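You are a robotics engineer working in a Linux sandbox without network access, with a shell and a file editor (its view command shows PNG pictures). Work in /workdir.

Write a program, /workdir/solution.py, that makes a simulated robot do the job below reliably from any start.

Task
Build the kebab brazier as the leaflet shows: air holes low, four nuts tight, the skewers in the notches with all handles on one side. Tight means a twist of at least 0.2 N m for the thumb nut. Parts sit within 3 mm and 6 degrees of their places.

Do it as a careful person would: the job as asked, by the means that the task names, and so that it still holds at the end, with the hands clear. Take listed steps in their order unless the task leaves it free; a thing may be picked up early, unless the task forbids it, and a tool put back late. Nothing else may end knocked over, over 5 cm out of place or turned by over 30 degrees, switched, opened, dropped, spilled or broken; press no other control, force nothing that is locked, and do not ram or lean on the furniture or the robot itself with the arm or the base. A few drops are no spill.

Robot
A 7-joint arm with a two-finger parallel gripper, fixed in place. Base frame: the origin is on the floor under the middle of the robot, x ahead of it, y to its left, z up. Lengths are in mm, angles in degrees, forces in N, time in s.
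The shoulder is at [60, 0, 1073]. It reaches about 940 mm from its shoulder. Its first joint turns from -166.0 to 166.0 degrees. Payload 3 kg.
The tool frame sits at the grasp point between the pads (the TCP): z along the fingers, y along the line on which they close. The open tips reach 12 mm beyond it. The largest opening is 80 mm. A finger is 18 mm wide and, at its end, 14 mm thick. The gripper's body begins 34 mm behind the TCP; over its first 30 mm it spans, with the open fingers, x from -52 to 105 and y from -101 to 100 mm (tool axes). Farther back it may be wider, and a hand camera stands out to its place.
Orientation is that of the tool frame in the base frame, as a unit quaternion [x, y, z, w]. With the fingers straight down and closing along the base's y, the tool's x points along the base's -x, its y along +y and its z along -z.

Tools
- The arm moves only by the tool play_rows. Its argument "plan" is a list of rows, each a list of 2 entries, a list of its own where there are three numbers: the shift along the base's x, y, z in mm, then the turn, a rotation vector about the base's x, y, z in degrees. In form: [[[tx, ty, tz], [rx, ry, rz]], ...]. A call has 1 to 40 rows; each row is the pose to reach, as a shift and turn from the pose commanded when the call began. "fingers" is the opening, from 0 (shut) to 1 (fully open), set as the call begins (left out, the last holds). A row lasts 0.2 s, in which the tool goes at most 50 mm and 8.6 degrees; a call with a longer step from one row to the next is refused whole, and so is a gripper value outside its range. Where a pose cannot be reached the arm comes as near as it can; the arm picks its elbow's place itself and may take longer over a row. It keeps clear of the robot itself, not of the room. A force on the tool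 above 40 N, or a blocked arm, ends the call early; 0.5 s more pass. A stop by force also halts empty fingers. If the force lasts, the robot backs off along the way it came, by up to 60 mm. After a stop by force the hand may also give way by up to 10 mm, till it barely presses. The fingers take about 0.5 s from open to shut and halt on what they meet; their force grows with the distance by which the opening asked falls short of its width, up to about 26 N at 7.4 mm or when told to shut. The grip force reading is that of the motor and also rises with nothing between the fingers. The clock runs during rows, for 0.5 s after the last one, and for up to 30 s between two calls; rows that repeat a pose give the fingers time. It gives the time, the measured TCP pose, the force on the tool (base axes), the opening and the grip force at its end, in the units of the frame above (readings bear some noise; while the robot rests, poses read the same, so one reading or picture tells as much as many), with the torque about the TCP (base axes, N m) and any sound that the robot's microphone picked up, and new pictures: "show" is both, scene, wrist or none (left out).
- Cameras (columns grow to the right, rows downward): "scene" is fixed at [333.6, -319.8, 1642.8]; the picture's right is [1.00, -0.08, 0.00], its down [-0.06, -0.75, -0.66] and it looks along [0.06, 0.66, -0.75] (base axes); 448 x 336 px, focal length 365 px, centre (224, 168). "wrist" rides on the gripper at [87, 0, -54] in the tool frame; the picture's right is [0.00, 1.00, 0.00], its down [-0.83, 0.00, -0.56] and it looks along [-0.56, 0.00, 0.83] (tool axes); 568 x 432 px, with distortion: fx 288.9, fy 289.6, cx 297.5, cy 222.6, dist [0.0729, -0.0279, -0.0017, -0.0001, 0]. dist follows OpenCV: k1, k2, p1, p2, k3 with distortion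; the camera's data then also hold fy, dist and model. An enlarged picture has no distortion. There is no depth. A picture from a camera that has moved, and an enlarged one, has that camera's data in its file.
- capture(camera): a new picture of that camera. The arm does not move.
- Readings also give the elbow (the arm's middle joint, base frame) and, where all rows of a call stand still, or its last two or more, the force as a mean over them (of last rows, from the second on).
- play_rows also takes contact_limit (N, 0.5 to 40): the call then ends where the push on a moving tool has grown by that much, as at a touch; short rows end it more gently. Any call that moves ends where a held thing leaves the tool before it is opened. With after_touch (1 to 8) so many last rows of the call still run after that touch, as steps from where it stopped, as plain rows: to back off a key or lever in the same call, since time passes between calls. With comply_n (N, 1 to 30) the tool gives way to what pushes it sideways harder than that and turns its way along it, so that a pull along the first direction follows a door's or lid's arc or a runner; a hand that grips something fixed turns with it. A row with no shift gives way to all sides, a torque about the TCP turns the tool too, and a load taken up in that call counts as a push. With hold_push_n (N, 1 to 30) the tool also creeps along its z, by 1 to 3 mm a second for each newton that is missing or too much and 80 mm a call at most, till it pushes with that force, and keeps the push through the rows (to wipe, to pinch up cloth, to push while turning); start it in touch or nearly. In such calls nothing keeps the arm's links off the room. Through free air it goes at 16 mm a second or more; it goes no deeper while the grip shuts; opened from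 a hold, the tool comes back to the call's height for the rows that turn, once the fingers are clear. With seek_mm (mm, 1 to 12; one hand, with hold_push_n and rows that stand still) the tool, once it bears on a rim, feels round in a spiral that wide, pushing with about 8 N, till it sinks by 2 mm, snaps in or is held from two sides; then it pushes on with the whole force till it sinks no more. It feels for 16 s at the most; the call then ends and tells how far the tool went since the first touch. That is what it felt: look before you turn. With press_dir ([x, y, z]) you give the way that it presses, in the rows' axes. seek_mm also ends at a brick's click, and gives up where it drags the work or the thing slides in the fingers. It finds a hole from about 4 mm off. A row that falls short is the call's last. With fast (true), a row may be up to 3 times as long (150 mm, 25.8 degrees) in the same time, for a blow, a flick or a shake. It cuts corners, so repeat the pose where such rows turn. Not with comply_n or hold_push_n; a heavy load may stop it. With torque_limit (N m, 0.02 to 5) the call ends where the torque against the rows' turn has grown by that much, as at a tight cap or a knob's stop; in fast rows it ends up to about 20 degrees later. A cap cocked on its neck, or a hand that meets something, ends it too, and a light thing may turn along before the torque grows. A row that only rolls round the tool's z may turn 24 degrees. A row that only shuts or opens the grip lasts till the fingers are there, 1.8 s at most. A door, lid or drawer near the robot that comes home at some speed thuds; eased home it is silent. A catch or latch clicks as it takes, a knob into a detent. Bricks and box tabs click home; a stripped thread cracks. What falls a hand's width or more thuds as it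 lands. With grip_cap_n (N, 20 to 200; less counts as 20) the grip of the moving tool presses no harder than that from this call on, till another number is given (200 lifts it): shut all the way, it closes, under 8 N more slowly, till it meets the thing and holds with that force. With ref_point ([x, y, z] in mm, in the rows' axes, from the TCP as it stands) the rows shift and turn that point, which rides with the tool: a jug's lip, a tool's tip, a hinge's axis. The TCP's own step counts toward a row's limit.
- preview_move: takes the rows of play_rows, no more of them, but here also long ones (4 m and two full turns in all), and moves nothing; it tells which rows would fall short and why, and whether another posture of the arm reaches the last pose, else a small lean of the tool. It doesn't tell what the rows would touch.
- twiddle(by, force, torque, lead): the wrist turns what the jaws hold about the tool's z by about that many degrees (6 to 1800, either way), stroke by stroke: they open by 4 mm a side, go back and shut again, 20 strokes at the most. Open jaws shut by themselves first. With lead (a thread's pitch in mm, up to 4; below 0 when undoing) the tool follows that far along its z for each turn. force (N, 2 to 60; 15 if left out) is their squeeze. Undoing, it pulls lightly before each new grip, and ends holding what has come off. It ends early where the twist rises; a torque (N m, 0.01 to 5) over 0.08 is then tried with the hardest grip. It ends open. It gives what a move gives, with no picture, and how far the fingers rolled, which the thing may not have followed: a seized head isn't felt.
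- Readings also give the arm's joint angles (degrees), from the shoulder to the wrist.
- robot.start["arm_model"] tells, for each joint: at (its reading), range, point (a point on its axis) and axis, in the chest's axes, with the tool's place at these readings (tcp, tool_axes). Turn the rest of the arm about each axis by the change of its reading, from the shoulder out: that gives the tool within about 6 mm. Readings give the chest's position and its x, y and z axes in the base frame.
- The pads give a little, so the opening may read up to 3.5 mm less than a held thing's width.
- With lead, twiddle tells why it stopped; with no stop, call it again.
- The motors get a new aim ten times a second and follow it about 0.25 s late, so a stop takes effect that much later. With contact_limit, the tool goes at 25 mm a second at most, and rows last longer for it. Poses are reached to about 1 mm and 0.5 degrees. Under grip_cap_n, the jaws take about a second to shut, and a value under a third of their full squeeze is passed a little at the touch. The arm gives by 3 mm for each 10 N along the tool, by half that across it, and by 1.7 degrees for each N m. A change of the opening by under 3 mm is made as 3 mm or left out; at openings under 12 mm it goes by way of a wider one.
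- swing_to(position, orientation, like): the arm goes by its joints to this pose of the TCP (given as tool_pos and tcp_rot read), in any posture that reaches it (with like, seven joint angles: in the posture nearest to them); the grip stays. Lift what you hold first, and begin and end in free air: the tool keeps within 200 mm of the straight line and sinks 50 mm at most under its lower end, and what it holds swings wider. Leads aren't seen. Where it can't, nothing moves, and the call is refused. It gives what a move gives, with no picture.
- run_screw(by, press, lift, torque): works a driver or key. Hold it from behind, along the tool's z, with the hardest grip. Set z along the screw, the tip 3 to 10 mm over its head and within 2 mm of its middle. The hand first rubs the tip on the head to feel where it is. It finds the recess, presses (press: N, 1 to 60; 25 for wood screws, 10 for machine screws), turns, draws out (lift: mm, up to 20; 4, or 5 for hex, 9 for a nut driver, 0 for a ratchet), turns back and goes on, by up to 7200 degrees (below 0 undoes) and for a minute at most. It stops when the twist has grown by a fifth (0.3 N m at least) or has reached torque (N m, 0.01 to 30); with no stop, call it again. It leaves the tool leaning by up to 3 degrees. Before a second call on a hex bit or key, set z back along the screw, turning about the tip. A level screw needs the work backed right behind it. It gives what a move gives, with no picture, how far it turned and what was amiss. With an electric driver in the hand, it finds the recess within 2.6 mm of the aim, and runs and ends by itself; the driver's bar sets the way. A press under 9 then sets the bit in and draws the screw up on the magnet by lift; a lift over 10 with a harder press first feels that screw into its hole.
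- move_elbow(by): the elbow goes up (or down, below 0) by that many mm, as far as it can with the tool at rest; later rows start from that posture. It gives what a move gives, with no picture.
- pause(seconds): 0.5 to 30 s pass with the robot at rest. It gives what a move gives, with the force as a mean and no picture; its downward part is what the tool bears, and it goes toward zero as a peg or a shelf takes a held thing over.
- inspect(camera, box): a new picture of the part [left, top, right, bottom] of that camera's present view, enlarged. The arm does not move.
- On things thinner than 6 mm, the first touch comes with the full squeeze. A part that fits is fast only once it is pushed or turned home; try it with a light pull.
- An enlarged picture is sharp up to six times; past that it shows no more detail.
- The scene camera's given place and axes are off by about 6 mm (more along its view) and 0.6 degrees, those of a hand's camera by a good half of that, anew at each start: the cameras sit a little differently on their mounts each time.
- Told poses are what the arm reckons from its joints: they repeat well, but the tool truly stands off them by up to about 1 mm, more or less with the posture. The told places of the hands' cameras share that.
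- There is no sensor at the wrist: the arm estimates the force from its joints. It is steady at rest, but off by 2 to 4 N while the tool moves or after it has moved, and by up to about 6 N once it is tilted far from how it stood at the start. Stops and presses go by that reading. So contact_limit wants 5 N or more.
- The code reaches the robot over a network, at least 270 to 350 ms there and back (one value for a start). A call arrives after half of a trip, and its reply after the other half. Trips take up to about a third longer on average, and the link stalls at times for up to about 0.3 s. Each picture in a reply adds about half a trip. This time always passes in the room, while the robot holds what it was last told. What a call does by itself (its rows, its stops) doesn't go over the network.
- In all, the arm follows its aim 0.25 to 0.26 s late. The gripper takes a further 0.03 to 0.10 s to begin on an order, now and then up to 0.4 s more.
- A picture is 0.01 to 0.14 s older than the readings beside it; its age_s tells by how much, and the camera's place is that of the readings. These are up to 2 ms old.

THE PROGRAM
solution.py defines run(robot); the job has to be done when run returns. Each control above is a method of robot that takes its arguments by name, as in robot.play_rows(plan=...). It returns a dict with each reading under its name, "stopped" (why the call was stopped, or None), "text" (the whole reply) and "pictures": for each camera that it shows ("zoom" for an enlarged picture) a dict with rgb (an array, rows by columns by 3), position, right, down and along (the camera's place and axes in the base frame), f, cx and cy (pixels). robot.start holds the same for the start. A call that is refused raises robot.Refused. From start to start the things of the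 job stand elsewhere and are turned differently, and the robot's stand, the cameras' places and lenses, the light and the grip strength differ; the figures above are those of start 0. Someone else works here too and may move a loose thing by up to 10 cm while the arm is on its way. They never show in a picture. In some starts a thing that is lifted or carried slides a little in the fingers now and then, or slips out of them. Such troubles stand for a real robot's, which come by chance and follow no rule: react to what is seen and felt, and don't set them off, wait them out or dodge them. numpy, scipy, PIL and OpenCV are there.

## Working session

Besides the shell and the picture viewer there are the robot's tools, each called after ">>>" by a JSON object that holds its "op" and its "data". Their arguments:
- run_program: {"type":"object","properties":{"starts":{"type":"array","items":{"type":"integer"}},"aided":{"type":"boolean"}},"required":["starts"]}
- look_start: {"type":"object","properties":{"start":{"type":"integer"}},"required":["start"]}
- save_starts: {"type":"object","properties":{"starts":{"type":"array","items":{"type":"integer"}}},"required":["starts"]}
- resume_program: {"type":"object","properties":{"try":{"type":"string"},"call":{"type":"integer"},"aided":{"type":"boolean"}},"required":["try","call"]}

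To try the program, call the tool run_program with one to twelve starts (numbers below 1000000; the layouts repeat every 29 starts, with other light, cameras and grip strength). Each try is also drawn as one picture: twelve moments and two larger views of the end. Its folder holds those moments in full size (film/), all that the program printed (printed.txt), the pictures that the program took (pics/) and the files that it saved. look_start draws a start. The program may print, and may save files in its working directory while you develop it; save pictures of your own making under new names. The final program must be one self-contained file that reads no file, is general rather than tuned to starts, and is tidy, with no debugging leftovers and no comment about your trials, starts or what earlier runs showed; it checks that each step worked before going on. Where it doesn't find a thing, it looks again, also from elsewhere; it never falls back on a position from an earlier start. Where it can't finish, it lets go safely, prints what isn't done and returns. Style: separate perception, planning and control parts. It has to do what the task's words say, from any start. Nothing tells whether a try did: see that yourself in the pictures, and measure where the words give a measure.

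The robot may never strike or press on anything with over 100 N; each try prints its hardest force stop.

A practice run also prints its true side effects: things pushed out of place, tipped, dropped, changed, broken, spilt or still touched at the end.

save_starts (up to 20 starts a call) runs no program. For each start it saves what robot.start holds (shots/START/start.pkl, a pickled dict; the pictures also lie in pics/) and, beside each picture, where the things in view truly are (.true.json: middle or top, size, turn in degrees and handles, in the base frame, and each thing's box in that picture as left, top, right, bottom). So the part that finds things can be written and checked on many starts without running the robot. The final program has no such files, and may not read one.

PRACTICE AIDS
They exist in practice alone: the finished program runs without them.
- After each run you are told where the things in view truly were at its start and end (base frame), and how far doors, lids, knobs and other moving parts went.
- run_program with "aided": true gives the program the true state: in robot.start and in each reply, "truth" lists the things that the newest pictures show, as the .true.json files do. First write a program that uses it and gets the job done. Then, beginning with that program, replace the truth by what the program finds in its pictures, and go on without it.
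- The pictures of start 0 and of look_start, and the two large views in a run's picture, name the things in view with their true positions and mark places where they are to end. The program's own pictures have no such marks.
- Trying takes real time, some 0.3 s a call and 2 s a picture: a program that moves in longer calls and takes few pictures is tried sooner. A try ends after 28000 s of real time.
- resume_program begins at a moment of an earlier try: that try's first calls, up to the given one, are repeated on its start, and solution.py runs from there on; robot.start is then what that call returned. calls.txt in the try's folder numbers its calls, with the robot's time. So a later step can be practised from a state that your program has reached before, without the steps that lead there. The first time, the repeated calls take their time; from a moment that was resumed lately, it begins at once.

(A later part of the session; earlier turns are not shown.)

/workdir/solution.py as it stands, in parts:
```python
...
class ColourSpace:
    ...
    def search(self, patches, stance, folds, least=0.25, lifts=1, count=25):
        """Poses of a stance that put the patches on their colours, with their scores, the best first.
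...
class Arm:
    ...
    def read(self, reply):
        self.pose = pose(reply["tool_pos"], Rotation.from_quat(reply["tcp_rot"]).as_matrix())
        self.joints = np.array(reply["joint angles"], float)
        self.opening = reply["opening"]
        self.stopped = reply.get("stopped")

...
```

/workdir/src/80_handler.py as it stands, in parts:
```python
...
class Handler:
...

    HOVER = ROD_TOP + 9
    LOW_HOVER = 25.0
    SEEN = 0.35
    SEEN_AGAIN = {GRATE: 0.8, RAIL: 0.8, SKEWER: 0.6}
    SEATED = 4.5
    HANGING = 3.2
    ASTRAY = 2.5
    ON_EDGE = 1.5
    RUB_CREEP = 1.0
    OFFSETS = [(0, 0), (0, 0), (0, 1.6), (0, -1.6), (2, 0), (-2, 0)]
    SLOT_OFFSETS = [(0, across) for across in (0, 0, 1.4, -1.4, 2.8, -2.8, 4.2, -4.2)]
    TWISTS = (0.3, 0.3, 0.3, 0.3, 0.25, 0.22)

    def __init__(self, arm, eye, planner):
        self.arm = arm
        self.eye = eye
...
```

>>> {"op": "run_program", "data": {"starts": [24,9,15,18,11], "aided": true}}

```text
start 24: the program ran to its end; ended at 459 s after 258 calls; force stops 0; side effects: none; picture: runs/058_start24/film.png
truly, at the start (base frame, mm): corner post middle [418.0, 235.0, 771.0], turned 92.0 degrees; corner post middle [457.0, 291.0, 771.0], turned 145.0 degrees; corner post middle [417.0, 513.0, 771.0], turned 2.0 degrees; corner post middle [336.0, 397.0, 771.0], turned 77.0 degrees; long plate middle [322.0, 634.0, 775.0], turned -44.0 degrees; short plate middle [247.0, 649.0, 775.0], turned -44.0 degrees; notched rail middle [193.0, 364.0, 749.0], turned -46.0 degrees; long plate middle [351.0, 664.0, 775.0], turned -44.0 degrees; short plate middle [338.0, 560.0, 775.0], turned -44.0 degrees; notched rail middle [141.0, 497.0, 749.0], turned 141.0 degrees; coal grate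 middle [240.0, 545.0, 766.0], turned -45.0 degrees; short skewer middle [664.0, 180.0, 764.0], turned -41.0 degrees; short skewer middle [698.0, 151.0, 764.0], turned -41.0 degrees; short skewer middle [731.0, 122.0, 764.0], turned -41.0 degrees; short skewer middle [764.0, 93.0, 764.0], turned -41.0 degrees; short skewer middle [784.0, 12.0, 757.0], turned -28.0 degrees
truly, at the end (base frame, mm): corner post middle [564.0, 261.0, 789.0], turned -45.0 degrees; corner post middle [642.0, 339.0, 789.0], turned -135.0 degrees; corner post middle [480.0, 501.0, 789.0], turned 45.0 degrees; corner post middle [401.0, 423.0, 789.0], turned 45.0 degrees; long plate middle [322.0, 634.0, 775.0], turned -44.0 degrees; short plate middle [247.0, 649.0, 775.0], turned -44.0 degrees; notched rail middle [562.0, 420.0, 829.0], turned -45.0 degrees; long plate middle [351.0, 664.0, 775.0], turned -44.0 degrees; short plate middle [338.0, 560.0, 775.0], turned -44.0 degrees; notched rail middle [483.0, 343.0, 829.0], turned 135.0 degrees; coal grate middle [240.0, 545.0, 766.0], turned -45.0 degrees; short skewer middle [451.0, 418.0, 829.0], turned -46.0 degrees; short skewer middle [698.0, 151.0, 764.0], turned -41.0 degrees; short skewer middle [559.0, 312.0, 829.0], turned -46.0 degrees; short skewer middle [506.0, 366.0, 829.0], turned -46.0 degrees; short skewer middle [784.0, 12.0, 757.0], turned -28.0 degrees

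start 9: the program ran to its end; ended at 476 s after 272 calls; force stops 0; side effects: none; picture: runs/058_start9/film.png
truly, at the start (base frame, mm): corner post middle [453.0, 311.0, 771.0], turned 141.0 degrees; corner post middle [604.0, 196.0, 771.0], turned -16.0 degrees; corner post middle [194.0, 417.0, 771.0], turned 29.0 degrees; corner post middle [454.0, 238.0, 771.0], turned 54.0 degrees; long plate middle [419.0, 681.0, 775.0], turned -37.0 degrees; short plate middle [342.0, 686.0, 775.0], turned -37.0 degrees; notched rail middle [220.0, 454.0, 749.0], turned -46.0 degrees; long plate middle [444.0, 715.0, 775.0], turned -37.0 degrees; short plate middle [445.0, 609.0, 775.0], turned -37.0 degrees; notched rail middle [243.0, 527.0, 749.0], turned -38.0 degrees; coal grate middle [321.0, 583.0, 766.0], turned -47.0 degrees; short skewer middle [739.0, 236.0, 764.0], turned -44.0 degrees; short skewer middle [770.0, 206.0, 764.0], turned -44.0 degrees; short skewer middle [802.0, 175.0, 764.0], turned -44.0 degrees; short skewer middle [834.0, 144.0, 764.0], turned -44.0 degrees; short skewer middle [909.0, 83.0, 746.0], turned 139.0 degrees
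truly, at the end (base frame, mm): corner post middle [550.0, 501.0, 789.0], turned -135.0 degrees; corner post middle [713.0, 339.0, 789.0], turned 45.0 degrees; corner post middle [472.0, 423.0, 789.0], turned -135.0 degrees; corner post middle [635.0, 260.0, 789.0], turned 45.0 degrees; long plate middle [419.0, 681.0, 775.0], turned -37.0 degrees; short plate middle [342.0, 686.0, 775.0], turned -37.0 degrees; notched rail middle [632.0, 419.0, 829.0], turned -45.0 degrees; long plate middle [444.0, 715.0, 775.0], turned -37.0 degrees; short plate middle [445.0, 609.0, 775.0], turned -37.0 degrees; notched rail middle [554.0, 342.0, 829.0], turned -45.0 degrees; coal grate middle [321.0, 583.0, 766.0], turned -47.0 degrees; short skewer middle [739.0, 236.0, 764.0], turned -44.0 degrees; short skewer middle [630.0, 312.0, 829.0], turned -46.0 degrees; short skewer middle [576.0, 365.0, 829.0], turned -46.0 degrees; short skewer middle [524.0, 419.0, 829.0], turned -133.0 degrees; short skewer middle [909.0, 83.0, 746.0], turned 139.0 degrees

start 15: the program ran to its end; ended at 526 s after 281 calls; force stops 0; side effects: none; picture: runs/058_start15/film.png
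truly, at the start (base frame, mm): corner post middle [666.0, 585.0, 771.0], turned 39.0 degrees; corner post middle [652.0, 539.0, 771.0], turned 25.0 degrees; corner post middle [504.0, 366.0, 771.0], turned 0.0 degrees; corner post middle [496.0, 281.0, 771.0], turned 128.0 degrees; long plate middle [409.0, 735.0, 775.0], turned -22.0 degrees; short plate middle [334.0, 720.0, 775.0], turned -22.0 degrees; notched rail middle [180.0, 546.0, 749.0], turned -37.0 degrees; long plate middle [425.0, 774.0, 775.0], turned -22.0 degrees; short plate middle [452.0, 672.0, 775.0], turned -22.0 degrees; notched rail middle [230.0, 577.0, 749.0], turned -44.0 degrees; coal grate middle [253.0, 663.0, 766.0], turned -44.0 degrees; short skewer middle [678.0, 354.0, 764.0], turned -42.0 degrees; short skewer middle [711.0, 325.0, 764.0], turned -42.0 degrees; short skewer middle [744.0, 295.0, 764.0], turned -42.0 degrees; short skewer middle [777.0, 266.0, 764.0], turned -42.0 degrees; short skewer middle [856.0, 98.0, 746.0], turned -67.0 degrees
truly, at the end (base frame, mm): corner post middle [678.0, 444.0, 789.0], turned 135.0 degrees; corner post middle [515.0, 607.0, 789.0], turned -135.0 degrees; corner post middle [437.0, 530.0, 789.0], turned -45.0 degrees; corner post middle [600.0, 367.0, 789.0], turned 135.0 degrees; long plate middle [409.0, 735.0, 775.0], turned -22.0 degrees; short plate middle [334.0, 720.0, 775.0], turned -22.0 degrees; notched rail middle [596.0, 526.0, 829.0], turned -45.0 degrees; long plate middle [425.0, 774.0, 775.0], turned -22.0 degrees; short plate middle [452.0, 672.0, 775.0], turned -22.0 degrees; notched rail middle [518.0, 449.0, 829.0], turned 135.0 degrees; coal grate middle [253.0, 663.0, 766.0], turned -44.0 degrees; short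 skewer middle [678.0, 354.0, 764.0], turned -42.0 degrees; short skewer middle [595.0, 419.0, 829.0], turned -135.0 degrees; short skewer middle [542.0, 473.0, 829.0], turned -45.0 degrees; short skewer middle [487.0, 526.0, 829.0], turned -135.0 degrees; short skewer middle [856.0, 98.0, 746.0], turned -67.0 degrees

start 18: the program ran to its end; ended at 681 s after 370 calls; force stops 0; side effects: none; picture: runs/058_start18/film.png
truly, at the start (base frame, mm): corner post middle [475.0, 769.0, 771.0], turned 8.0 degrees; corner post middle [620.0, 626.0, 771.0], turned 62.0 degrees; corner post middle [421.0, 583.0, 771.0], turned -104.0 degrees; corner post middle [505.0, 266.0, 771.0], turned 51.0 degrees; long plate middle [361.0, 746.0, 775.0], turned -45.0 degrees; short plate middle [286.0, 762.0, 775.0], turned -45.0 degrees; notched rail middle [168.0, 545.0, 749.0], turned -46.0 degrees; long plate middle [391.0, 775.0, 775.0], turned -45.0 degrees; short plate middle [376.0, 671.0, 775.0], turned -45.0 degrees; notched rail middle [214.0, 608.0, 749.0], turned -45.0 degrees; coal grate middle [275.0, 648.0, 766.0], turned -44.0 degrees; short skewer middle [706.0, 373.0, 764.0], turned -56.0 degrees; short skewer middle [730.0, 337.0, 764.0], turned -56.0 degrees; short skewer middle [755.0, 300.0, 764.0], turned -56.0 degrees; short skewer middle [780.0, 264.0, 764.0], turned -56.0 degrees; short skewer middle [803.0, 130.0, 746.0], turned -86.0 degrees
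truly, at the end (base frame, mm): corner post middle [514.0, 607.0, 789.0], turned -45.0 degrees; corner post middle [677.0, 445.0, 789.0], turned 135.0 degrees; corner post middle [437.0, 529.0, 789.0], turned -135.0 degrees; corner post middle [600.0, 367.0, 789.0], turned 46.0 degrees; long plate middle [361.0, 746.0, 775.0], turned -45.0 degrees; short plate middle [286.0, 762.0, 775.0], turned -45.0 degrees; notched rail middle [597.0, 526.0, 829.0], turned -45.0 degrees; long plate middle [391.0, 775.0, 775.0], turned -45.0 degrees; short plate middle [376.0, 671.0, 775.0], turned -45.0 degrees; notched rail middle [518.0, 448.0, 829.0], turned -45.0 degrees; coal grate middle [275.0, 648.0, 766.0], turned -44.0 degrees; short skewer middle [706.0, 373.0, 764.0], turned -56.0 degrees; short skewer middle [594.0, 418.0, 829.0], turned -135.0 degrees; short skewer middle [541.0, 472.0, 829.0], turned -46.0 degrees; short skewer middle [487.0, 525.0, 829.0], turned -135.0 degrees; short skewer middle [803.0, 130.0, 746.0], turned -86.0 degrees

start 11: the program ran to its end; ended at 473 s after 272 calls; force stops 0; side effects: none; picture: runs/058_start11/film.png
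truly, at the start (base frame, mm): corner post middle [409.0, 271.0, 771.0], turned 82.0 degrees; corner post middle [524.0, 172.0, 771.0], turned -107.0 degrees; corner post middle [451.0, 643.0, 771.0], turned 103.0 degrees; corner post middle [678.0, 482.0, 771.0], turned 85.0 degrees; long plate middle [326.0, 748.0, 775.0], turned -24.0 degrees; short plate middle [251.0, 736.0, 775.0], turned -24.0 degrees; notched rail middle [143.0, 533.0, 749.0], turned -47.0 degrees; long plate middle [343.0, 787.0, 775.0], turned -24.0 degrees; short plate middle [368.0, 684.0, 775.0], turned -24.0 degrees; notched rail middle [188.0, 558.0, 749.0], turned -48.0 degrees; coal grate middle [240.0, 615.0, 766.0], turned -45.0 degrees; short skewer middle [698.0, 345.0, 764.0], turned -55.0 degrees; short skewer middle [786.0, 297.0, 764.0], turned 128.0 degrees; short skewer middle [789.0, 85.0, 746.0], turned -58.0 degrees; short skewer middle [774.0, 237.0, 764.0], turned -55.0 degrees; short skewer middle [799.0, 201.0, 764.0], turned -55.0 degrees
truly, at the end (base frame, mm): corner post middle [564.0, 332.0, 789.0], turned 135.0 degrees; corner post middle [402.0, 494.0, 789.0], turned 135.0 degrees; corner post middle [479.0, 572.0, 789.0], turned 45.0 degrees; corner post middle [642.0, 410.0, 789.0], turned 135.0 degrees; long plate middle [326.0, 748.0, 775.0], turned -24.0 degrees; short plate middle [251.0, 736.0, 775.0], turned -24.0 degrees; notched rail middle [560.0, 491.0, 829.0], turned -45.0 degrees; long plate middle [343.0, 787.0, 775.0], turned -24.0 degrees; short plate middle [368.0, 684.0, 775.0], turned -24.0 degrees; notched rail middle [483.0, 413.0, 829.0], turned -45.0 degrees; coal grate middle [240.0, 615.0, 766.0], turned -45.0 degrees;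 short skewer middle [559.0, 383.0, 829.0], turned -45.0 degrees; short skewer middle [786.0, 297.0, 764.0], turned 128.0 degrees; short skewer middle [789.0, 85.0, 746.0], turned -58.0 degrees; short skewer middle [506.0, 437.0, 829.0], turned -45.0 degrees; short skewer middle [452.0, 491.0, 829.0], turned -45.0 degrees
```

```bash
cd /workdir && cp tmp/solution_final1.py solution.py; for d in runs/058*; do echo $d; grep -E "BEFORE|AFTER|rub|flat|SETBACK" $d/out.txt ; done | cut -c1-110
```

```text
runs/058_start11
 229 SETBACK the rail is not where it was
 380 BEFORE ERR [ 0.9 -0.8 -3.2] yaw 0.9 tilt 0/41
 388   rub [-3.5  3.5  0. ] [ 1.2 -3.7  8.6] z 104.6 None
 390   flat True gap0 103.3
 390 AFTER ERR [-0.1 -2.8 -0.2] yaw -0.1 tilt 0/0
 423 BEFORE ERR [ 0.9 -1.4 -0.2] yaw -0.0 tilt 0/0
 430   rub [-3.5  3.5  0. ] [ 2.2 -1.2  4.7] z 104.6 None
 432   flat True gap0 103.3
 432 AFTER ERR [ 0.9 -3.4 -0.2] yaw -0.0 tilt 0/0
 463 BEFORE ERR [ 1.4 -1.  -3.2] yaw 1.0 tilt 0/40
 471   rub [-3.5  3.5  0. ] [ 4.3 -1.8  5.3] z 104.6 None
 472   flat True gap0 103.3
 472 AFTER ERR [ 0.4 -2.  -0.2] yaw 0.0 tilt 0/0
runs/058_start15
  93 SETBACK the post slipped out
 427 BEFORE ERR [-0.8 -1.1 -3.8] yaw 2.0 tilt 0/44
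 435   rub [-3.5  3.5  0. ] [ 0.7 -1.8  2.7] z 103.8 None
 437   flat True gap0 102.7
 437 AFTER ERR [ 0.2 -2.1 -0.8] yaw 92.0 tilt 0/90
 472 BEFORE ERR [ 0.  -1.  -3.8] yaw 2.0 tilt 0/42
 479   rub [-3.5  3.5  0. ] [ 2.5 -4.3  5.7] z 103.9 None
 481   flat True gap0 102.7
 481 AFTER ERR [ 0.  -3.  -0.8] yaw 0.0 tilt 0/0
 516 BEFORE ERR [-0.6 -1.4 -3.8] yaw 1.9 tilt 0/45
 524   rub [-3.5  3.5  0. ] [ 2.5 -4.6  6.6] z 103.7 None
 526   flat True gap0 102.7
 526 AFTER ERR [-0.6 -2.4 -0.8] yaw 89.9 tilt 0/90
runs/058_start18
 176 SETBACK the post slipped out
 230 SETBACK the post slipped out
 377 SETBACK the post slipped out
 588 BEFORE ERR [ 0.1 -1.6 -3.2] yaw 2.1 tilt 0/44
 595   rub [-3.5  3.5  0. ] [-0.3 -0.6  0.8] z 104.3 None
 597   flat True gap0 103.3
 597 AFTER ERR [ 0.1 -1.6 -0.2] yaw 91.1 tilt 0/90
 630 BEFORE ERR [-0.1 -1.6 -3.2] yaw 2.1 tilt 0/41
 638   rub [-3.5  3.5  0. ] [ 4.3 -2.3  5.5] z 104.1 None
 639   flat True gap0 103.3
 639 AFTER ERR [-0.1 -2.6 -0.2] yaw 1.1 tilt 0/0
 672 BEFORE ERR [-0.5 -1.3 -3.2] yaw 2.2 tilt 0/44
 679   rub [-3.5  3.5  0. ] [0.7 0.6 3.7] z 104.0 None
 681   flat True gap0 103.3
 681 AFTER ERR [ 0.5 -2.3 -0.2] yaw 90.2 tilt 0/90
runs/058_start24
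 358 BEFORE ERR [0.1 0.9 0. ] yaw 0.0 tilt 0/0
 366   rub [-3.5  3.5  0. ] [ 2.5 -0.3  5.4] z 104.2 None
 367   flat True gap0 103.5
 367 AFTER ERR [0.1 0.9 0. ] yaw 0.0 tilt 0/0
 405 BEFORE ERR [-0.6 -0.7  0. ] yaw 1.0 tilt 0/0
 412   rub [-3.5  3.5  0. ] [ 2.4 -2.1  6.3] z 104.1 None
 414   flat True gap0 103.5
 414 AFTER ERR [-0.6 -2.7  0. ] yaw 1.0 tilt 0/0
 449 BEFORE ERR [ 0.1 -0.5 -3. ] yaw 2.1 tilt 0/44
 457   rub [-3.5  3.5  0. ] [ 1.  -1.6  6.2] z 104.3 None
 459   flat True gap0 103.5
 459 AFTER ERR [ 0.1 -1.5  0. ] yaw 1.1 tilt 0/0
runs/058_start9
 378 BEFORE ERR [-0.6 -1.4 -2.2] yaw 0.9 tilt 0/45
 386   rub [-3.5  3.5  0. ] [ 0.3 -2.3  4.7] z 106.0 None
 388   rub [ 7.1 -7.1 -0. ] [-4.3  2.4  6.1] z 104.0 None
 390   flat True gap0 103.3
 390 AFTER ERR [-2.6 -0.4 -0.2] yaw 116.9 tilt 0/90
 424 BEFORE ERR [ 0.1 -0.8 -3.2] yaw 1.1 tilt 0/38
 431   rub [-3.5  3.5  0. ] [-1.5 -4.7  8. ] z 104.0 None
 433   flat True gap0 103.3
 433 AFTER ERR [ 0.1 -1.8 -0.2] yaw 1.1 tilt 0/0
 466 BEFORE ERR [ 0.2 -1.7 -3.2] yaw 2.1 tilt 0/44
 473   rub [-3.5  3.5  0. ] [ 0.9 -4.5  4.4] z 103.9 None
 475   flat True gap0 103.3
 475 AFTER ERR [ 0.2 -2.7 -0.2] yaw 1.1 tilt 0/0
```

```bash
cd /workdir && sed -i 's/    ON_EDGE = 1.5/    ON_EDGE = 1.9/' src/80_handler.py && python3 dev/build.py && awk 'length>120' solution.py | head; python3 -m pyflakes solution.py 2>&1 | head; python3 - <<'E'
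import re,ast
s=open('/workdir/solution.py').read(); t=ast.parse(s)
names=set()
for n in ast.walk(t):
    if isinstance(n,(ast.FunctionDef,ast.ClassDef)): names.add(n.name)
    if isinstance(n,ast.Name) and isinstance(n.ctx,ast.Store) and n.id.isupper(): names.add(n.id)
print([n for n in names if len(re.findall(r'\b'+n+r'\b',s))<2])
print([l for l in s.split('\n') if re.search(r'truth|open\(|pickle|start \d|trial|debug',l)])
E
cp -r src tmp/src_final2; cp solution.py tmp/solution_final2.py; sed -n 1,25p solution.py; for s in 223 225 226 230 231 256 257 241 245 249; do echo -n "$s:$((s%29)) "; done
```

```text
built 2888 lines
python3.13: No module named pyflakes
['__add__']
['    def is_open(self, step):', '    def first_open(self, last):', '        return first(step for step in STEPS[:STEPS.index(last) + 1] if self.is_open(step))', '        step = self.planner.first_open(last)', '            if not self.scene.doubtful and self.planner.first_open(step) is None:']
"""Builds the kebab brazier of the leaflet. Lengths are in mm, angles in degrees, forces in N."""

from collections import namedtuple
from contextlib import suppress
from copy import copy
from itertools import chain, islice, product

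import cv2
import numpy as np
from scipy.ndimage import gaussian_filter1d, minimum_filter1d
from scipy.sparse.csgraph import dijkstra
from scipy.spatial import cKDTree
from scipy.spatial.transform import Rotation


class Setback(Exception):
    """Something did not work out; the suspects are the things that may no longer be where they were."""

    def __init__(self, reason, *suspects):
        super().__init__(reason)
        self.suspects = suspects


class NoWay(Setback):
    """The arm cannot get to a pose through free air."""
223:20 225:22 226:23 230:27 231:28 256:24 257:25 241:9 245:13 249:17 
```

>>> {"op": "run_program", "data": {"starts": [223,225,226,230,231,256,257,241,245,249]}}

```text
start 223: the program ran to its end; ended at 1550 s after 571 calls; force stops 0; side effects: none; picture: runs/059_start223/film.png
truly, at the start (base frame, mm): corner post middle [271.0, 325.0, 771.0], turned 154.0 degrees; corner post middle [413.0, 212.0, 771.0], turned -109.0 degrees; corner post middle [308.0, 391.0, 771.0], turned 18.0 degrees; corner post middle [397.0, 652.0, 771.0], turned 43.0 degrees; long plate middle [269.0, 749.0, 775.0], turned -32.0 degrees; short plate middle [193.0, 748.0, 775.0], turned -32.0 degrees; notched rail middle [95.0, 509.0, 749.0], turned -41.0 degrees; long plate middle [292.0, 785.0, 775.0], turned -32.0 degrees; short plate middle [301.0, 680.0, 775.0], turned -32.0 degrees; notched rail middle [91.0, 588.0, 749.0], turned -47.0 degrees; coal grate middle [162.0, 643.0, 766.0], turned -42.0 degrees; short skewer middle [625.0, 351.0, 764.0], turned -50.0 degrees; short skewer middle [716.0, 358.0, 765.0], turned 129.0 degrees; short skewer middle [537.0, 118.0, 746.0], turned -130.0 degrees; short skewer middle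 [773.0, 97.0, 746.0], turned -51.0 degrees; short skewer middle [737.0, 216.0, 764.0], turned -50.0 degrees
truly, at the end (base frame, mm): corner post middle [329.0, 493.0, 789.0], turned -45.0 degrees; corner post middle [492.0, 330.0, 789.0], turned -134.0 degrees; corner post middle [570.0, 408.0, 789.0], turned 136.0 degrees; corner post middle [407.0, 571.0, 789.0], turned 45.0 degrees; long plate middle [411.0, 411.0, 788.0], turned -45.0 degrees; short plate middle [368.0, 532.0, 788.0], turned 45.0 degrees; notched rail middle [488.0, 489.0, 829.0], turned -45.0 degrees; long plate middle [488.0, 489.0, 788.0], turned -45.0 degrees; short plate middle [531.0, 369.0, 788.0], turned -135.0 degrees; notched rail middle [411.0, 411.0, 829.0], turned -45.0 degrees; coal grate middle [449.0, 450.0, 784.0], turned -45.0 degrees; short skewer middle [458.0, 405.0, 829.0], turned -45.0 degrees; short skewer middle [433.0, 434.0, 829.0], turned -45.0 degrees; short skewer middle [406.0, 462.0, 829.0], turned -45.0 degrees; short skewer middle [486.0, 380.0, 829.0], turned -45.0 degrees; short skewer middle [379.0, 488.0, 829.0], turned -45.0 degrees

start 225: the program ran to its end; ended at 1751 s after 550 calls; force stops 0; side effects: none; picture: runs/059_start225/film.png
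truly, at the start (base frame, mm): corner post middle [368.0, 243.0, 771.0], turned -116.0 degrees; corner post middle [451.0, 257.0, 771.0], turned -151.0 degrees; corner post middle [629.0, 456.0, 771.0], turned 146.0 degrees; corner post middle [402.0, 309.0, 771.0], turned 140.0 degrees; long plate middle [404.0, 599.0, 775.0], turned -28.0 degrees; short plate middle [328.0, 592.0, 775.0], turned -28.0 degrees; notched rail middle [156.0, 437.0, 749.0], turned -41.0 degrees; long plate middle [424.0, 636.0, 775.0], turned -28.0 degrees; short plate middle [441.0, 532.0, 775.0], turned -28.0 degrees; notched rail middle [237.0, 442.0, 749.0], turned -48.0 degrees; coal grate middle [289.0, 502.0, 766.0], turned -46.0 degrees; short skewer middle [696.0, 225.0, 746.0], turned -45.0 degrees; short skewer middle [740.0, 148.0, 764.0], turned -54.0 degrees; short skewer middle [865.0, 26.0, 746.0], turned 134.0 degrees; short skewer middle [820.0, 129.0, 764.0], turned 144.0 degrees; short skewer middle [838.0, 79.0, 764.0], turned -45.0 degrees
truly, at the end (base frame, mm): corner post middle [436.0, 388.0, 789.0], turned -46.0 degrees; corner post middle [595.0, 223.0, 789.0], turned -46.0 degrees; corner post middle [675.0, 299.0, 789.0], turned 134.0 degrees; corner post middle [515.0, 465.0, 789.0], turned 134.0 degrees; long plate middle [516.0, 305.0, 788.0], turned -46.0 degrees; short plate middle [475.0, 427.0, 788.0], turned -136.0 degrees; notched rail middle [515.0, 305.0, 829.0], turned -46.0 degrees; long plate middle [594.0, 382.0, 788.0], turned -46.0 degrees; short plate middle [635.0, 261.0, 788.0], turned 44.0 degrees; notched rail middle [595.0, 381.0, 829.0], turned -46.0 degrees; coal grate middle [555.0, 343.0, 784.0], turned -46.0 degrees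; short skewer middle [590.0, 272.0, 829.0], turned -46.0 degrees; short skewer middle [485.0, 382.0, 829.0], turned -46.0 degrees; short skewer middle [865.0, 26.0, 746.0], turned 134.0 degrees; short skewer middle [538.0, 327.0, 829.0], turned -46.0 degrees; short skewer middle [512.0, 354.0, 829.0], turned -46.0 degrees
Not done: there is no free way for the arm.
1 skewer(s) not in place

start 226: the program ran to its end; ended at 1705 s after 615 calls; force stops 1, the hardest at 40 N; side effects: none; picture: runs/059_start226/film.png
truly, at the start (base frame, mm): corner post middle [471.0, 201.0, 771.0], turned -179.0 degrees; corner post middle [400.0, 282.0, 771.0], turned -105.0 degrees; corner post middle [616.0, 522.0, 771.0], turned -152.0 degrees; corner post middle [541.0, 219.0, 771.0], turned -151.0 degrees; long plate middle [430.0, 686.0, 775.0], turned -39.0 degrees; short plate middle [354.0, 694.0, 775.0], turned -39.0 degrees; notched rail middle [174.0, 474.0, 749.0], turned -49.0 degrees; long plate middle [457.0, 719.0, 775.0], turned -39.0 degrees; short plate middle [453.0, 613.0, 775.0], turned -39.0 degrees; notched rail middle [184.0, 561.0, 749.0], turned -45.0 degrees; coal grate middle [273.0, 588.0, 766.0], turned -41.0 degrees; short skewer middle [417.0, 351.0, 746.0], turned -144.0 degrees; short skewer middle [661.0, 72.0, 746.0], turned 48.0 degrees; short skewer middle [815.0, 231.0, 764.0], turned 125.0 degrees; short skewer middle [878.0, 91.0, 746.0], turned 122.0 degrees; short skewer middle [814.0, 173.0, 764.0], turned -55.0 degrees
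truly, at the end (base frame, mm): corner post middle [600.0, 296.0, 789.0], turned 45.0 degrees; corner post middle [436.0, 458.0, 789.0], turned -135.0 degrees; corner post middle [514.0, 536.0, 789.0], turned 45.0 degrees; corner post middle [677.0, 374.0, 789.0], turned 135.0 degrees; long plate middle [518.0, 377.0, 788.0], turned -45.0 degrees; short plate middle [474.0, 497.0, 788.0], turned 45.0 degrees; notched rail middle [596.0, 455.0, 829.0], turned -45.0 degrees; long plate middle [595.0, 454.0, 788.0], turned -45.0 degrees; short plate middle [639.0, 336.0, 788.0], turned 45.0 degrees; notched rail middle [519.0, 376.0, 829.0], turned -45.0 degrees; coal grate middle [557.0, 416.0, 784.0], turned -45.0 degrees; short skewer middle [485.0, 452.0, 829.0], turned -45.0 degrees; short skewer middle [567.0, 372.0, 829.0], turned -45.0 degrees; short skewer middle [539.0, 398.0, 829.0], turned -45.0 degrees; short skewer middle [512.0, 425.0, 829.0], turned -45.0 degrees; short skewer middle [595.0, 346.0, 829.0], turned -45.0 degrees

start 230: the program ran to its end; ended at 2322 s after 937 calls; force stops 0; side effects: none; picture: runs/059_start230/film.png
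truly, at the start (base frame, mm): corner post middle [441.0, 460.0, 771.0], turned 52.0 degrees; corner post middle [638.0, 556.0, 771.0], turned 120.0 degrees; corner post middle [551.0, 280.0, 771.0], turned 131.0 degrees; corner post middle [410.0, 517.0, 771.0], turned 136.0 degrees; long plate middle [448.0, 717.0, 775.0], turned -47.0 degrees; short plate middle [373.0, 736.0, 775.0], turned -47.0 degrees; notched rail middle [236.0, 497.0, 749.0], turned -51.0 degrees; long plate middle [479.0, 745.0, 775.0], turned -47.0 degrees; short plate middle [460.0, 641.0, 775.0], turned -47.0 degrees; notched rail middle [252.0, 557.0, 749.0], turned -45.0 degrees; coal grate middle [321.0, 642.0, 766.0], turned -35.0 degrees; short skewer middle [746.0, 298.0, 764.0], turned -43.0 degrees; short skewer middle [622.0, 251.0, 746.0], turned 132.0 degrees; short skewer middle [877.0, 91.0, 746.0], turned -40.0 degrees; short skewer middle [843.0, 208.0, 764.0], turned -43.0 degrees; short skewer middle [876.0, 178.0, 764.0], turned -43.0 degrees
truly, at the end (base frame, mm): corner post middle [549.0, 571.0, 789.0], turned -45.0 degrees; corner post middle [713.0, 409.0, 789.0], turned -135.0 degrees; corner post middle [635.0, 331.0, 789.0], turned 135.0 degrees; corner post middle [472.0, 493.0, 789.0], turned 45.0 degrees; long plate middle [554.0, 412.0, 788.0], turned -45.0 degrees; short plate middle [511.0, 533.0, 788.0], turned 45.0 degrees; notched rail middle [552.0, 412.0, 829.0], turned -44.0 degrees; long plate middle [631.0, 490.0, 788.0], turned -45.0 degrees; short plate middle [674.0, 371.0, 788.0], turned -135.0 degrees; notched rail middle [630.0, 491.0, 829.0], turned -45.0 degrees; coal grate middle [592.0, 452.0, 784.0], turned -45.0 degrees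; short skewer middle [576.0, 435.0, 829.0], turned -44.0 degrees; short skewer middle [628.0, 382.0, 829.0], turned -44.0 degrees; short skewer middle [603.0, 409.0, 829.0], turned -45.0 degrees; short skewer middle [520.0, 487.0, 829.0], turned -45.0 degrees; short skewer middle [547.0, 460.0, 829.0], turned -45.0 degrees

start 231: the program ran to its end; ended at 1799 s after 662 calls; force stops 0; side effects: none; picture: runs/059_start231/film.png
truly, at the start (base frame, mm): corner post middle [453.0, 320.0, 771.0], turned -23.0 degrees; corner post middle [418.0, 376.0, 771.0], turned 50.0 degrees; corner post middle [541.0, 606.0, 771.0], turned -143.0 degrees; corner post middle [353.0, 412.0, 771.0], turned -7.0 degrees; long plate middle [274.0, 785.0, 775.0], turned -33.0 degrees; short plate middle [197.0, 784.0, 775.0], turned -33.0 degrees; notched rail middle [103.0, 559.0, 749.0], turned -41.0 degrees; long plate middle [297.0, 820.0, 775.0], turned -33.0 degrees; short plate middle [305.0, 715.0, 775.0], turned -33.0 degrees; notched rail middle [164.0, 575.0, 749.0], turned -44.0 degrees; coal grate middle [237.0, 608.0, 766.0], turned -42.0 degrees; short skewer middle [648.0, 333.0, 764.0], turned -45.0 degrees; short skewer middle [679.0, 302.0, 764.0], turned -45.0 degrees; short skewer middle [710.0, 270.0, 764.0], turned -45.0 degrees; short skewer middle [595.0, 356.0, 746.0], turned 132.0 degrees; short skewer middle [823.0, 219.0, 758.0], turned 125.0 degrees
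truly, at the end (base frame, mm): corner post middle [528.0, 366.0, 789.0], turned -45.0 degrees; corner post middle [606.0, 443.0, 789.0], turned 135.0 degrees; corner post middle [444.0, 607.0, 789.0], turned 44.0 degrees; corner post middle [366.0, 529.0, 789.0], turned -138.0 degrees; long plate middle [446.0, 447.0, 788.0], turned -45.0 degrees; short plate middle [405.0, 568.0, 788.0], turned 45.0 degrees; notched rail middle [448.0, 447.0, 829.0], turned -45.0 degrees; long plate middle [525.0, 525.0, 788.0], turned -45.0 degrees; short plate middle [568.0, 405.0, 788.0], turned -136.0 degrees; notched rail middle [525.0, 524.0, 829.0], turned -45.0 degrees; coal grate middle [486.0, 486.0, 784.0], turned -45.0 degrees; short skewer middle [470.0, 470.0, 829.0], turned -45.0 degrees; short skewer middle [416.0, 524.0, 829.0], turned -46.0 degrees; short skewer middle [444.0, 497.0, 829.0], turned -45.0 degrees; short skewer middle [495.0, 442.0, 829.0], turned -45.0 degrees; short skewer middle [522.0, 415.0, 829.0], turned -45.0 degrees

start 256: the program ran to its end; ended at 1592 s after 550 calls; force stops 0; side effects: none; picture: runs/059_start256/film.png
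truly, at the start (base frame, mm): corner post middle [418.0, 235.0, 771.0], turned 92.0 degrees; corner post middle [457.0, 291.0, 771.0], turned 145.0 degrees; corner post middle [417.0, 513.0, 771.0], turned 2.0 degrees; corner post middle [336.0, 397.0, 771.0], turned 77.0 degrees; long plate middle [322.0, 634.0, 775.0], turned -44.0 degrees; short plate middle [247.0, 649.0, 775.0], turned -44.0 degrees; notched rail middle [193.0, 364.0, 749.0], turned -46.0 degrees; long plate middle [351.0, 664.0, 775.0], turned -44.0 degrees; short plate middle [338.0, 560.0, 775.0], turned -44.0 degrees; notched rail middle [141.0, 497.0, 749.0], turned 141.0 degrees; coal grate middle [240.0, 545.0, 766.0], turned -45.0 degrees; short skewer middle [664.0, 180.0, 764.0], turned -41.0 degrees; short skewer middle [698.0, 151.0, 764.0], turned -41.0 degrees; short skewer middle [731.0, 122.0, 764.0], turned -41.0 degrees; short skewer middle [764.0, 93.0, 764.0], turned -41.0 degrees; short skewer middle [784.0, 12.0, 757.0], turned -28.0 degrees
truly, at the end (base frame, mm): corner post middle [564.0, 260.0, 789.0], turned -45.0 degrees; corner post middle [642.0, 338.0, 789.0], turned -135.0 degrees; corner post middle [479.0, 501.0, 789.0], turned 45.0 degrees; corner post middle [401.0, 423.0, 789.0], turned 46.0 degrees; long plate middle [483.0, 342.0, 788.0], turned -45.0 degrees; short plate middle [440.0, 461.0, 788.0], turned 45.0 degrees; notched rail middle [561.0, 419.0, 829.0], turned -45.0 degrees; long plate middle [561.0, 419.0, 788.0], turned -45.0 degrees; short plate middle [603.0, 301.0, 788.0], turned -135.0 degrees; notched rail middle [483.0, 341.0, 829.0], turned 135.0 degrees; coal grate middle [522.0, 380.0, 784.0], turned -45.0 degrees; short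 skewer middle [451.0, 418.0, 829.0], turned -45.0 degrees; short skewer middle [478.0, 391.0, 829.0], turned -45.0 degrees; short skewer middle [506.0, 364.0, 829.0], turned -45.0 degrees; short skewer middle [533.0, 338.0, 829.0], turned -45.0 degrees; short skewer middle [558.0, 310.0, 829.0], turned -45.0 degrees

start 257: the program ran to its end; ended at 2228 s after 867 calls; force stops 0; side effects: none; picture: runs/059_start257/film.png
truly, at the start (base frame, mm): corner post middle [311.0, 410.0, 771.0], turned -169.0 degrees; corner post middle [484.0, 349.0, 771.0], turned 110.0 degrees; corner post middle [405.0, 301.0, 771.0], turned 62.0 degrees; corner post middle [442.0, 239.0, 771.0], turned -153.0 degrees; long plate middle [344.0, 784.0, 775.0], turned -40.0 degrees; short plate middle [268.0, 793.0, 775.0], turned -40.0 degrees; notched rail middle [106.0, 525.0, 749.0], turned -46.0 degrees; long plate middle [371.0, 816.0, 775.0], turned -40.0 degrees; short plate middle [365.0, 710.0, 775.0], turned -40.0 degrees; notched rail middle [134.0, 579.0, 749.0], turned 141.0 degrees; coal grate middle [224.0, 664.0, 766.0], turned -65.0 degrees; short skewer middle [736.0, 256.0, 764.0], turned 144.0 degrees; short skewer middle [578.0, 564.0, 746.0], turned 36.0 degrees; short skewer middle [825.0, 180.0, 746.0], turned -29.0 degrees; short skewer middle [632.0, 381.0, 746.0], turned -44.0 degrees; short skewer middle [751.0, 203.0, 764.0], turned -45.0 degrees
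truly, at the end (base frame, mm): corner post middle [444.0, 607.0, 789.0], turned 45.0 degrees; corner post middle [607.0, 444.0, 789.0], turned -46.0 degrees; corner post middle [366.0, 529.0, 789.0], turned -45.0 degrees; corner post middle [528.0, 366.0, 789.0], turned 135.0 degrees; long plate middle [447.0, 449.0, 788.0], turned -45.0 degrees; short plate middle [404.0, 568.0, 788.0], turned 45.0 degrees; notched rail middle [447.0, 448.0, 829.0], turned -45.0 degrees; long plate middle [524.0, 526.0, 788.0], turned -45.0 degrees; short plate middle [568.0, 406.0, 788.0], turned -135.0 degrees; notched rail middle [526.0, 526.0, 829.0], turned 135.0 degrees; coal grate middle [486.0, 487.0, 784.0], turned -45.0 degrees; short skewer middle [442.0, 497.0, 829.0], turned -45.0 degrees; short skewer middle [416.0, 523.0, 829.0], turned -45.0 degrees; short skewer middle [496.0, 443.0, 829.0], turned -45.0 degrees; short skewer middle [522.0, 415.0, 829.0], turned -45.0 degrees; short skewer middle [469.0, 470.0, 829.0], turned -45.0 degrees

start 241: the program ran to its end; ended at 1595 s after 573 calls; force stops 0; side effects: none; picture: runs/059_start241/film.png
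truly, at the start (base frame, mm): corner post middle [453.0, 311.0, 771.0], turned 141.0 degrees; corner post middle [604.0, 196.0, 771.0], turned -16.0 degrees; corner post middle [194.0, 417.0, 771.0], turned 29.0 degrees; corner post middle [454.0, 237.0, 771.0], turned 54.0 degrees; long plate middle [419.0, 681.0, 775.0], turned -37.0 degrees; short plate middle [342.0, 686.0, 775.0], turned -37.0 degrees; notched rail middle [220.0, 454.0, 749.0], turned -46.0 degrees; long plate middle [444.0, 715.0, 775.0], turned -37.0 degrees; short plate middle [445.0, 609.0, 775.0], turned -37.0 degrees; notched rail middle [243.0, 527.0, 749.0], turned -38.0 degrees; coal grate middle [321.0, 583.0, 766.0], turned -47.0 degrees; short skewer middle [739.0, 236.0, 764.0], turned -44.0 degrees; short skewer middle [770.0, 206.0, 764.0], turned -44.0 degrees; short skewer middle [802.0, 175.0, 764.0], turned -44.0 degrees; short skewer middle [834.0, 144.0, 764.0], turned -44.0 degrees; short skewer middle [909.0, 83.0, 746.0], turned 139.0 degrees
truly, at the end (base frame, mm): corner post middle [550.0, 501.0, 789.0], turned -136.0 degrees; corner post middle [711.0, 337.0, 789.0], turned 45.0 degrees; corner post middle [472.0, 424.0, 789.0], turned -135.0 degrees; corner post middle [633.0, 259.0, 789.0], turned 134.0 degrees; long plate middle [552.0, 341.0, 788.0], turned -46.0 degrees; short plate middle [511.0, 462.0, 788.0], turned 45.0 degrees; notched rail middle [553.0, 342.0, 829.0], turned -45.0 degrees; long plate middle [630.0, 418.0, 788.0], turned -45.0 degrees; short plate middle [673.0, 299.0, 788.0], turned -135.0 degrees; notched rail middle [632.0, 419.0, 829.0], turned -45.0 degrees; coal grate middle [592.0, 380.0, 784.0], turned -45.0 degrees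; short skewer middle [602.0, 337.0, 829.0], turned -45.0 degrees; short skewer middle [522.0, 419.0, 829.0], turned -45.0 degrees; short skewer middle [549.0, 391.0, 829.0], turned -45.0 degrees; short skewer middle [576.0, 365.0, 829.0], turned -45.0 degrees; short skewer middle [628.0, 310.0, 829.0], turned -46.0 degrees

start 245: the program ran to its end; ended at 1945 s after 692 calls; force stops 0; side effects: none; picture: runs/059_start245/film.png
truly, at the start (base frame, mm): corner post middle [347.0, 425.0, 771.0], turned -71.0 degrees; corner post middle [522.0, 368.0, 771.0], turned 55.0 degrees; corner post middle [410.0, 486.0, 771.0], turned -42.0 degrees; corner post middle [356.0, 521.0, 771.0], turned 4.0 degrees; long plate middle [409.0, 716.0, 775.0], turned -45.0 degrees; short plate middle [334.0, 732.0, 775.0], turned -45.0 degrees; notched rail middle [139.0, 574.0, 749.0], turned -44.0 degrees; long plate middle [439.0, 745.0, 775.0], turned -45.0 degrees; short plate middle [424.0, 641.0, 775.0], turned -45.0 degrees; notched rail middle [186.0, 630.0, 749.0], turned -48.0 degrees; coal grate middle [280.0, 650.0, 766.0], turned -44.0 degrees; short skewer middle [701.0, 362.0, 764.0], turned -47.0 degrees; short skewer middle [891.0, 146.0, 746.0], turned -50.0 degrees; short skewer middle [761.0, 298.0, 764.0], turned -47.0 degrees; short skewer middle [791.0, 266.0, 764.0], turned -47.0 degrees; short skewer middle [828.0, 156.0, 746.0], turned 134.0 degrees
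truly, at the end (base frame, mm): corner post middle [436.0, 529.0, 789.0], turned 45.0 degrees; corner post middle [677.0, 444.0, 789.0], turned 48.0 degrees; corner post middle [599.0, 366.0, 789.0], turned 44.0 degrees; corner post middle [514.0, 607.0, 789.0], turned -45.0 degrees; long plate middle [517.0, 448.0, 788.0], turned -45.0 degrees; short plate middle [474.0, 567.0, 788.0], turned 45.0 degrees; notched rail middle [518.0, 448.0, 829.0], turned -45.0 degrees; long plate middle [595.0, 525.0, 788.0], turned -45.0 degrees; short plate middle [639.0, 405.0, 788.0], turned -135.0 degrees; notched rail middle [596.0, 525.0, 829.0], turned -45.0 degrees; coal grate middle [557.0, 487.0, 784.0], turned -45.0 degrees; short skewer middle [594.0, 416.0, 829.0], turned -45.0 degrees; short skewer middle [540.0, 471.0, 829.0], turned -45.0 degrees; short skewer middle [488.0, 524.0, 829.0], turned -45.0 degrees; short skewer middle [514.0, 497.0, 829.0], turned -45.0 degrees; short skewer middle [566.0, 443.0, 829.0], turned -45.0 degrees

start 249: the program ran to its end; ended at 1656 s after 620 calls; force stops 0; side effects: none; picture: runs/059_start249/film.png
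truly, at the start (base frame, mm): corner post middle [300.0, 469.0, 771.0], turned -167.0 degrees; corner post middle [435.0, 189.0, 771.0], turned 70.0 degrees; corner post middle [223.0, 511.0, 771.0], turned 11.0 degrees; corner post middle [381.0, 326.0, 771.0], turned -178.0 degrees; long plate middle [379.0, 695.0, 775.0], turned -45.0 degrees; short plate middle [304.0, 710.0, 775.0], turned -45.0 degrees; notched rail middle [121.0, 532.0, 749.0], turned -47.0 degrees; long plate middle [408.0, 724.0, 775.0], turned -45.0 degrees; short plate middle [394.0, 620.0, 775.0], turned -45.0 degrees; notched rail middle [100.0, 638.0, 749.0], turned -51.0 degrees; coal grate middle [236.0, 649.0, 766.0], turned -50.0 degrees; short skewer middle [720.0, 301.0, 764.0], turned -52.0 degrees; short skewer middle [747.0, 266.0, 764.0], turned -52.0 degrees; short skewer middle [573.0, 78.0, 746.0], turned -148.0 degrees; short skewer middle [801.0, 197.0, 764.0], turned -52.0 degrees; short skewer middle [828.0, 162.0, 764.0], turned -52.0 degrees
truly, at the end (base frame, mm): corner post middle [478.0, 571.0, 789.0], turned -135.0 degrees; corner post middle [564.0, 331.0, 789.0], turned 46.0 degrees; corner post middle [400.0, 493.0, 789.0], turned -45.0 degrees; corner post middle [641.0, 410.0, 789.0], turned 135.0 degrees; long plate middle [482.0, 412.0, 788.0], turned -45.0 degrees; short plate middle [439.0, 533.0, 788.0], turned -135.0 degrees; notched rail middle [560.0, 490.0, 829.0], turned -45.0 degrees; long plate middle [559.0, 490.0, 788.0], turned -45.0 degrees; short plate middle [603.0, 371.0, 788.0], turned -134.0 degrees; notched rail middle [482.0, 413.0, 829.0], turned -45.0 degrees; coal grate middle [521.0, 452.0, 784.0], turned -45.0 degrees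; short skewer middle [478.0, 461.0, 829.0], turned -45.0 degrees; short skewer middle [451.0, 489.0, 829.0], turned -45.0 degrees; short skewer middle [559.0, 381.0, 829.0], turned -45.0 degrees; short skewer middle [505.0, 434.0, 829.0], turned -45.0 degrees; short skewer middle [532.0, 408.0, 829.0], turned -45.0 degrees
```

```bash
cd /workdir; tail -22 runs/059_start225/calls.txt; cat src/50_kinematics.py; ls runs/059_start225/pics | tail -8; cat runs/059_start225/pics/$(ls runs/059_start225/pics | grep json | sort -n | tail -1)
```

```text
529 1715.9 s capture
530 1718.0 s play_rows
531 1718.3 s capture
532 1719.8 s play_rows
533 1722.1 s play_rows
534 1723.9 s play_rows
535 1725.6 s play_rows
536 1727.5 s play_rows
537 1730.0 s play_rows
538 1731.2 s play_rows
539 1731.6 s capture
540 1733.3 s play_rows
541 1734.6 s play_rows
542 1737.1 s play_rows
543 1739.0 s play_rows
544 1740.6 s play_rows
545 1743.6 s play_rows
546 1745.0 s play_rows
547 1746.9 s play_rows
548 1748.8 s play_rows
549 1750.1 s play_rows
550 1750.5 s capture
# ----------------------------------------------------------------------------
# Planning: the arm's kinematics
# ----------------------------------------------------------------------------

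class Kinematics:
    """Forward and inverse kinematics, with the elbow kept up unless the wrist needs it aside."""

    STRETCH_MARGIN = 4.0
    JOINT_MARGIN = np.array([10.0, 8.0, 10.0, 6.0, 10.0, 8.0, 8.0])
    SWIVELS = (0, 30, -30, 60, -60)

    def __init__(self, start):
        model = start["arm_model"]
        chest = pose(start["chest position"], np.array(start["chest axes"], float).T)
        self.rest = np.array(model["at"], float)
        self.limits = np.array(model["range"], float)
        self.points = transform(chest, model["point"])
        self.axes = unit(np.array(model["axis"], float) @ chest[:3, :3].T)
        self.tool = chest @ pose(model["tcp"], Rotation.from_matrix(np.array(model["tool_axes"]).T).as_matrix())
        self.shoulder = self.points[1]
        self.span = np.linalg.norm(self.points[3] - self.points[1]) + np.linalg.norm(self.points[5] - self.points[3])
        wrist = transform(inverse(self.tool), self.points[5])
        self.wrist_back, self.wrist_aside = -wrist[2], np.hypot(wrist[0], wrist[1])

    def chain(self, joints):
        """The tool's pose and each joint's point and axis."""
        frame, points, axes = np.eye(4), [], []
        for point, axis, change in zip(self.points, self.axes, joints - self.rest):
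            points.append(frame[:3, :3] @ point + frame[:3, 3])
            axes.append(frame[:3, :3] @ axis)
            link = turn(*(axis * change))
            link[:3, 3] = point - link[:3, :3] @ point
            frame = frame @ link
        return frame @ self.tool, np.array(points), np.array(axes)

    def forward(self, joints):
        return self.chain(joints)[0]

    def way(self, start, end, step):
        """The tool's poses as the joints go evenly from one posture to another, by at most step degrees."""
        return [self.forward(start + share * (end - start))
                for share in spaced(0, 1, step / max(np.abs(end - start).max(), step))]

    def slack(self, tool):
        """How many mm of the arm's length are to spare at a pose."""
        shoulder = transform(inverse(tool), self.shoulder)
        aside = np.hypot(shoulder[0], shoulder[1]) - self.wrist_aside
        return self.span - self.STRETCH_MARGIN - np.hypot(aside, shoulder[2] + self.wrist_back)

    def azimuth(self, point):
        return bearing(point - self.shoulder)

    def radius(self, point):
        return float(np.linalg.norm((point - self.shoulder)[:2]))

    def leeway(self, joints):
        """How many degrees each joint may still turn."""
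        return np.minimum(joints - self.limits[:, 0], self.limits[:, 1] - joints)

    def solve(self, tool):
        """Joint angles for a pose, or None if it is out of reach or too near a joint's end."""
        if self.slack(tool) < 0:
            return None
        azimuth = self.azimuth(transform(tool, (0, 0, -self.wrist_back)))
        plain = np.array([azimuth, 25.0, 0.0, 105.0, 0.0, 55.0, azimuth - bearing(np.cross(UP, tool[:3, 1])) + 180])
        for swivel in self.SWIVELS:
            joints = self.converge(tool, plain, swivel)
            if joints is None or np.all(self.leeway(joints) > self.JOINT_MARGIN):
                return joints
            plain = plain if swivel else joints
        return None

    def converge(self, tool, joints, swivel):
        for _ in range(40):
            frame, points, axes = self.chain(joints)
            error = np.r_[tool[:3, 3] - frame[:3, 3], 5 * rotation_between(frame, tool), swivel - joints[2]]
            if np.linalg.norm(error) < 0.3:
                middle = self.limits[6].mean()
                return np.r_[joints[:6], middle + wrap(joints[6] - middle)]
            jacobian = np.vstack([np.radians(np.cross(axes, frame[:3, 3] - points)).T, 5 * axes.T, np.eye(7)[2]])
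            step = np.linalg.solve(jacobian.T @ jacobian + 0.002 * np.eye(7), jacobian.T @ error)
            joints = joints + step * min(1.0, 25 / np.abs(step).max())
        return None
586_wrist.json
586_wrist.png
588_wrist.json
588_wrist.png
596_wrist.json
596_wrist.png
608_wrist.json
608_wrist.png
{"position": [646.4, 338.0, 925.3], "right": [0.6984, -0.7157, 0.003], "down": [-0.6238, -0.6067, 0.4927], "along": [-0.3508, -0.346, -0.8702], "f": 288.9, "cx": 297.5, "cy": 222.6, "fy": 289.6, "dist": [0.0729, -0.0279, -0.0017, -0.0001, 0], "model": "radial", "age_s": 0.02}
```

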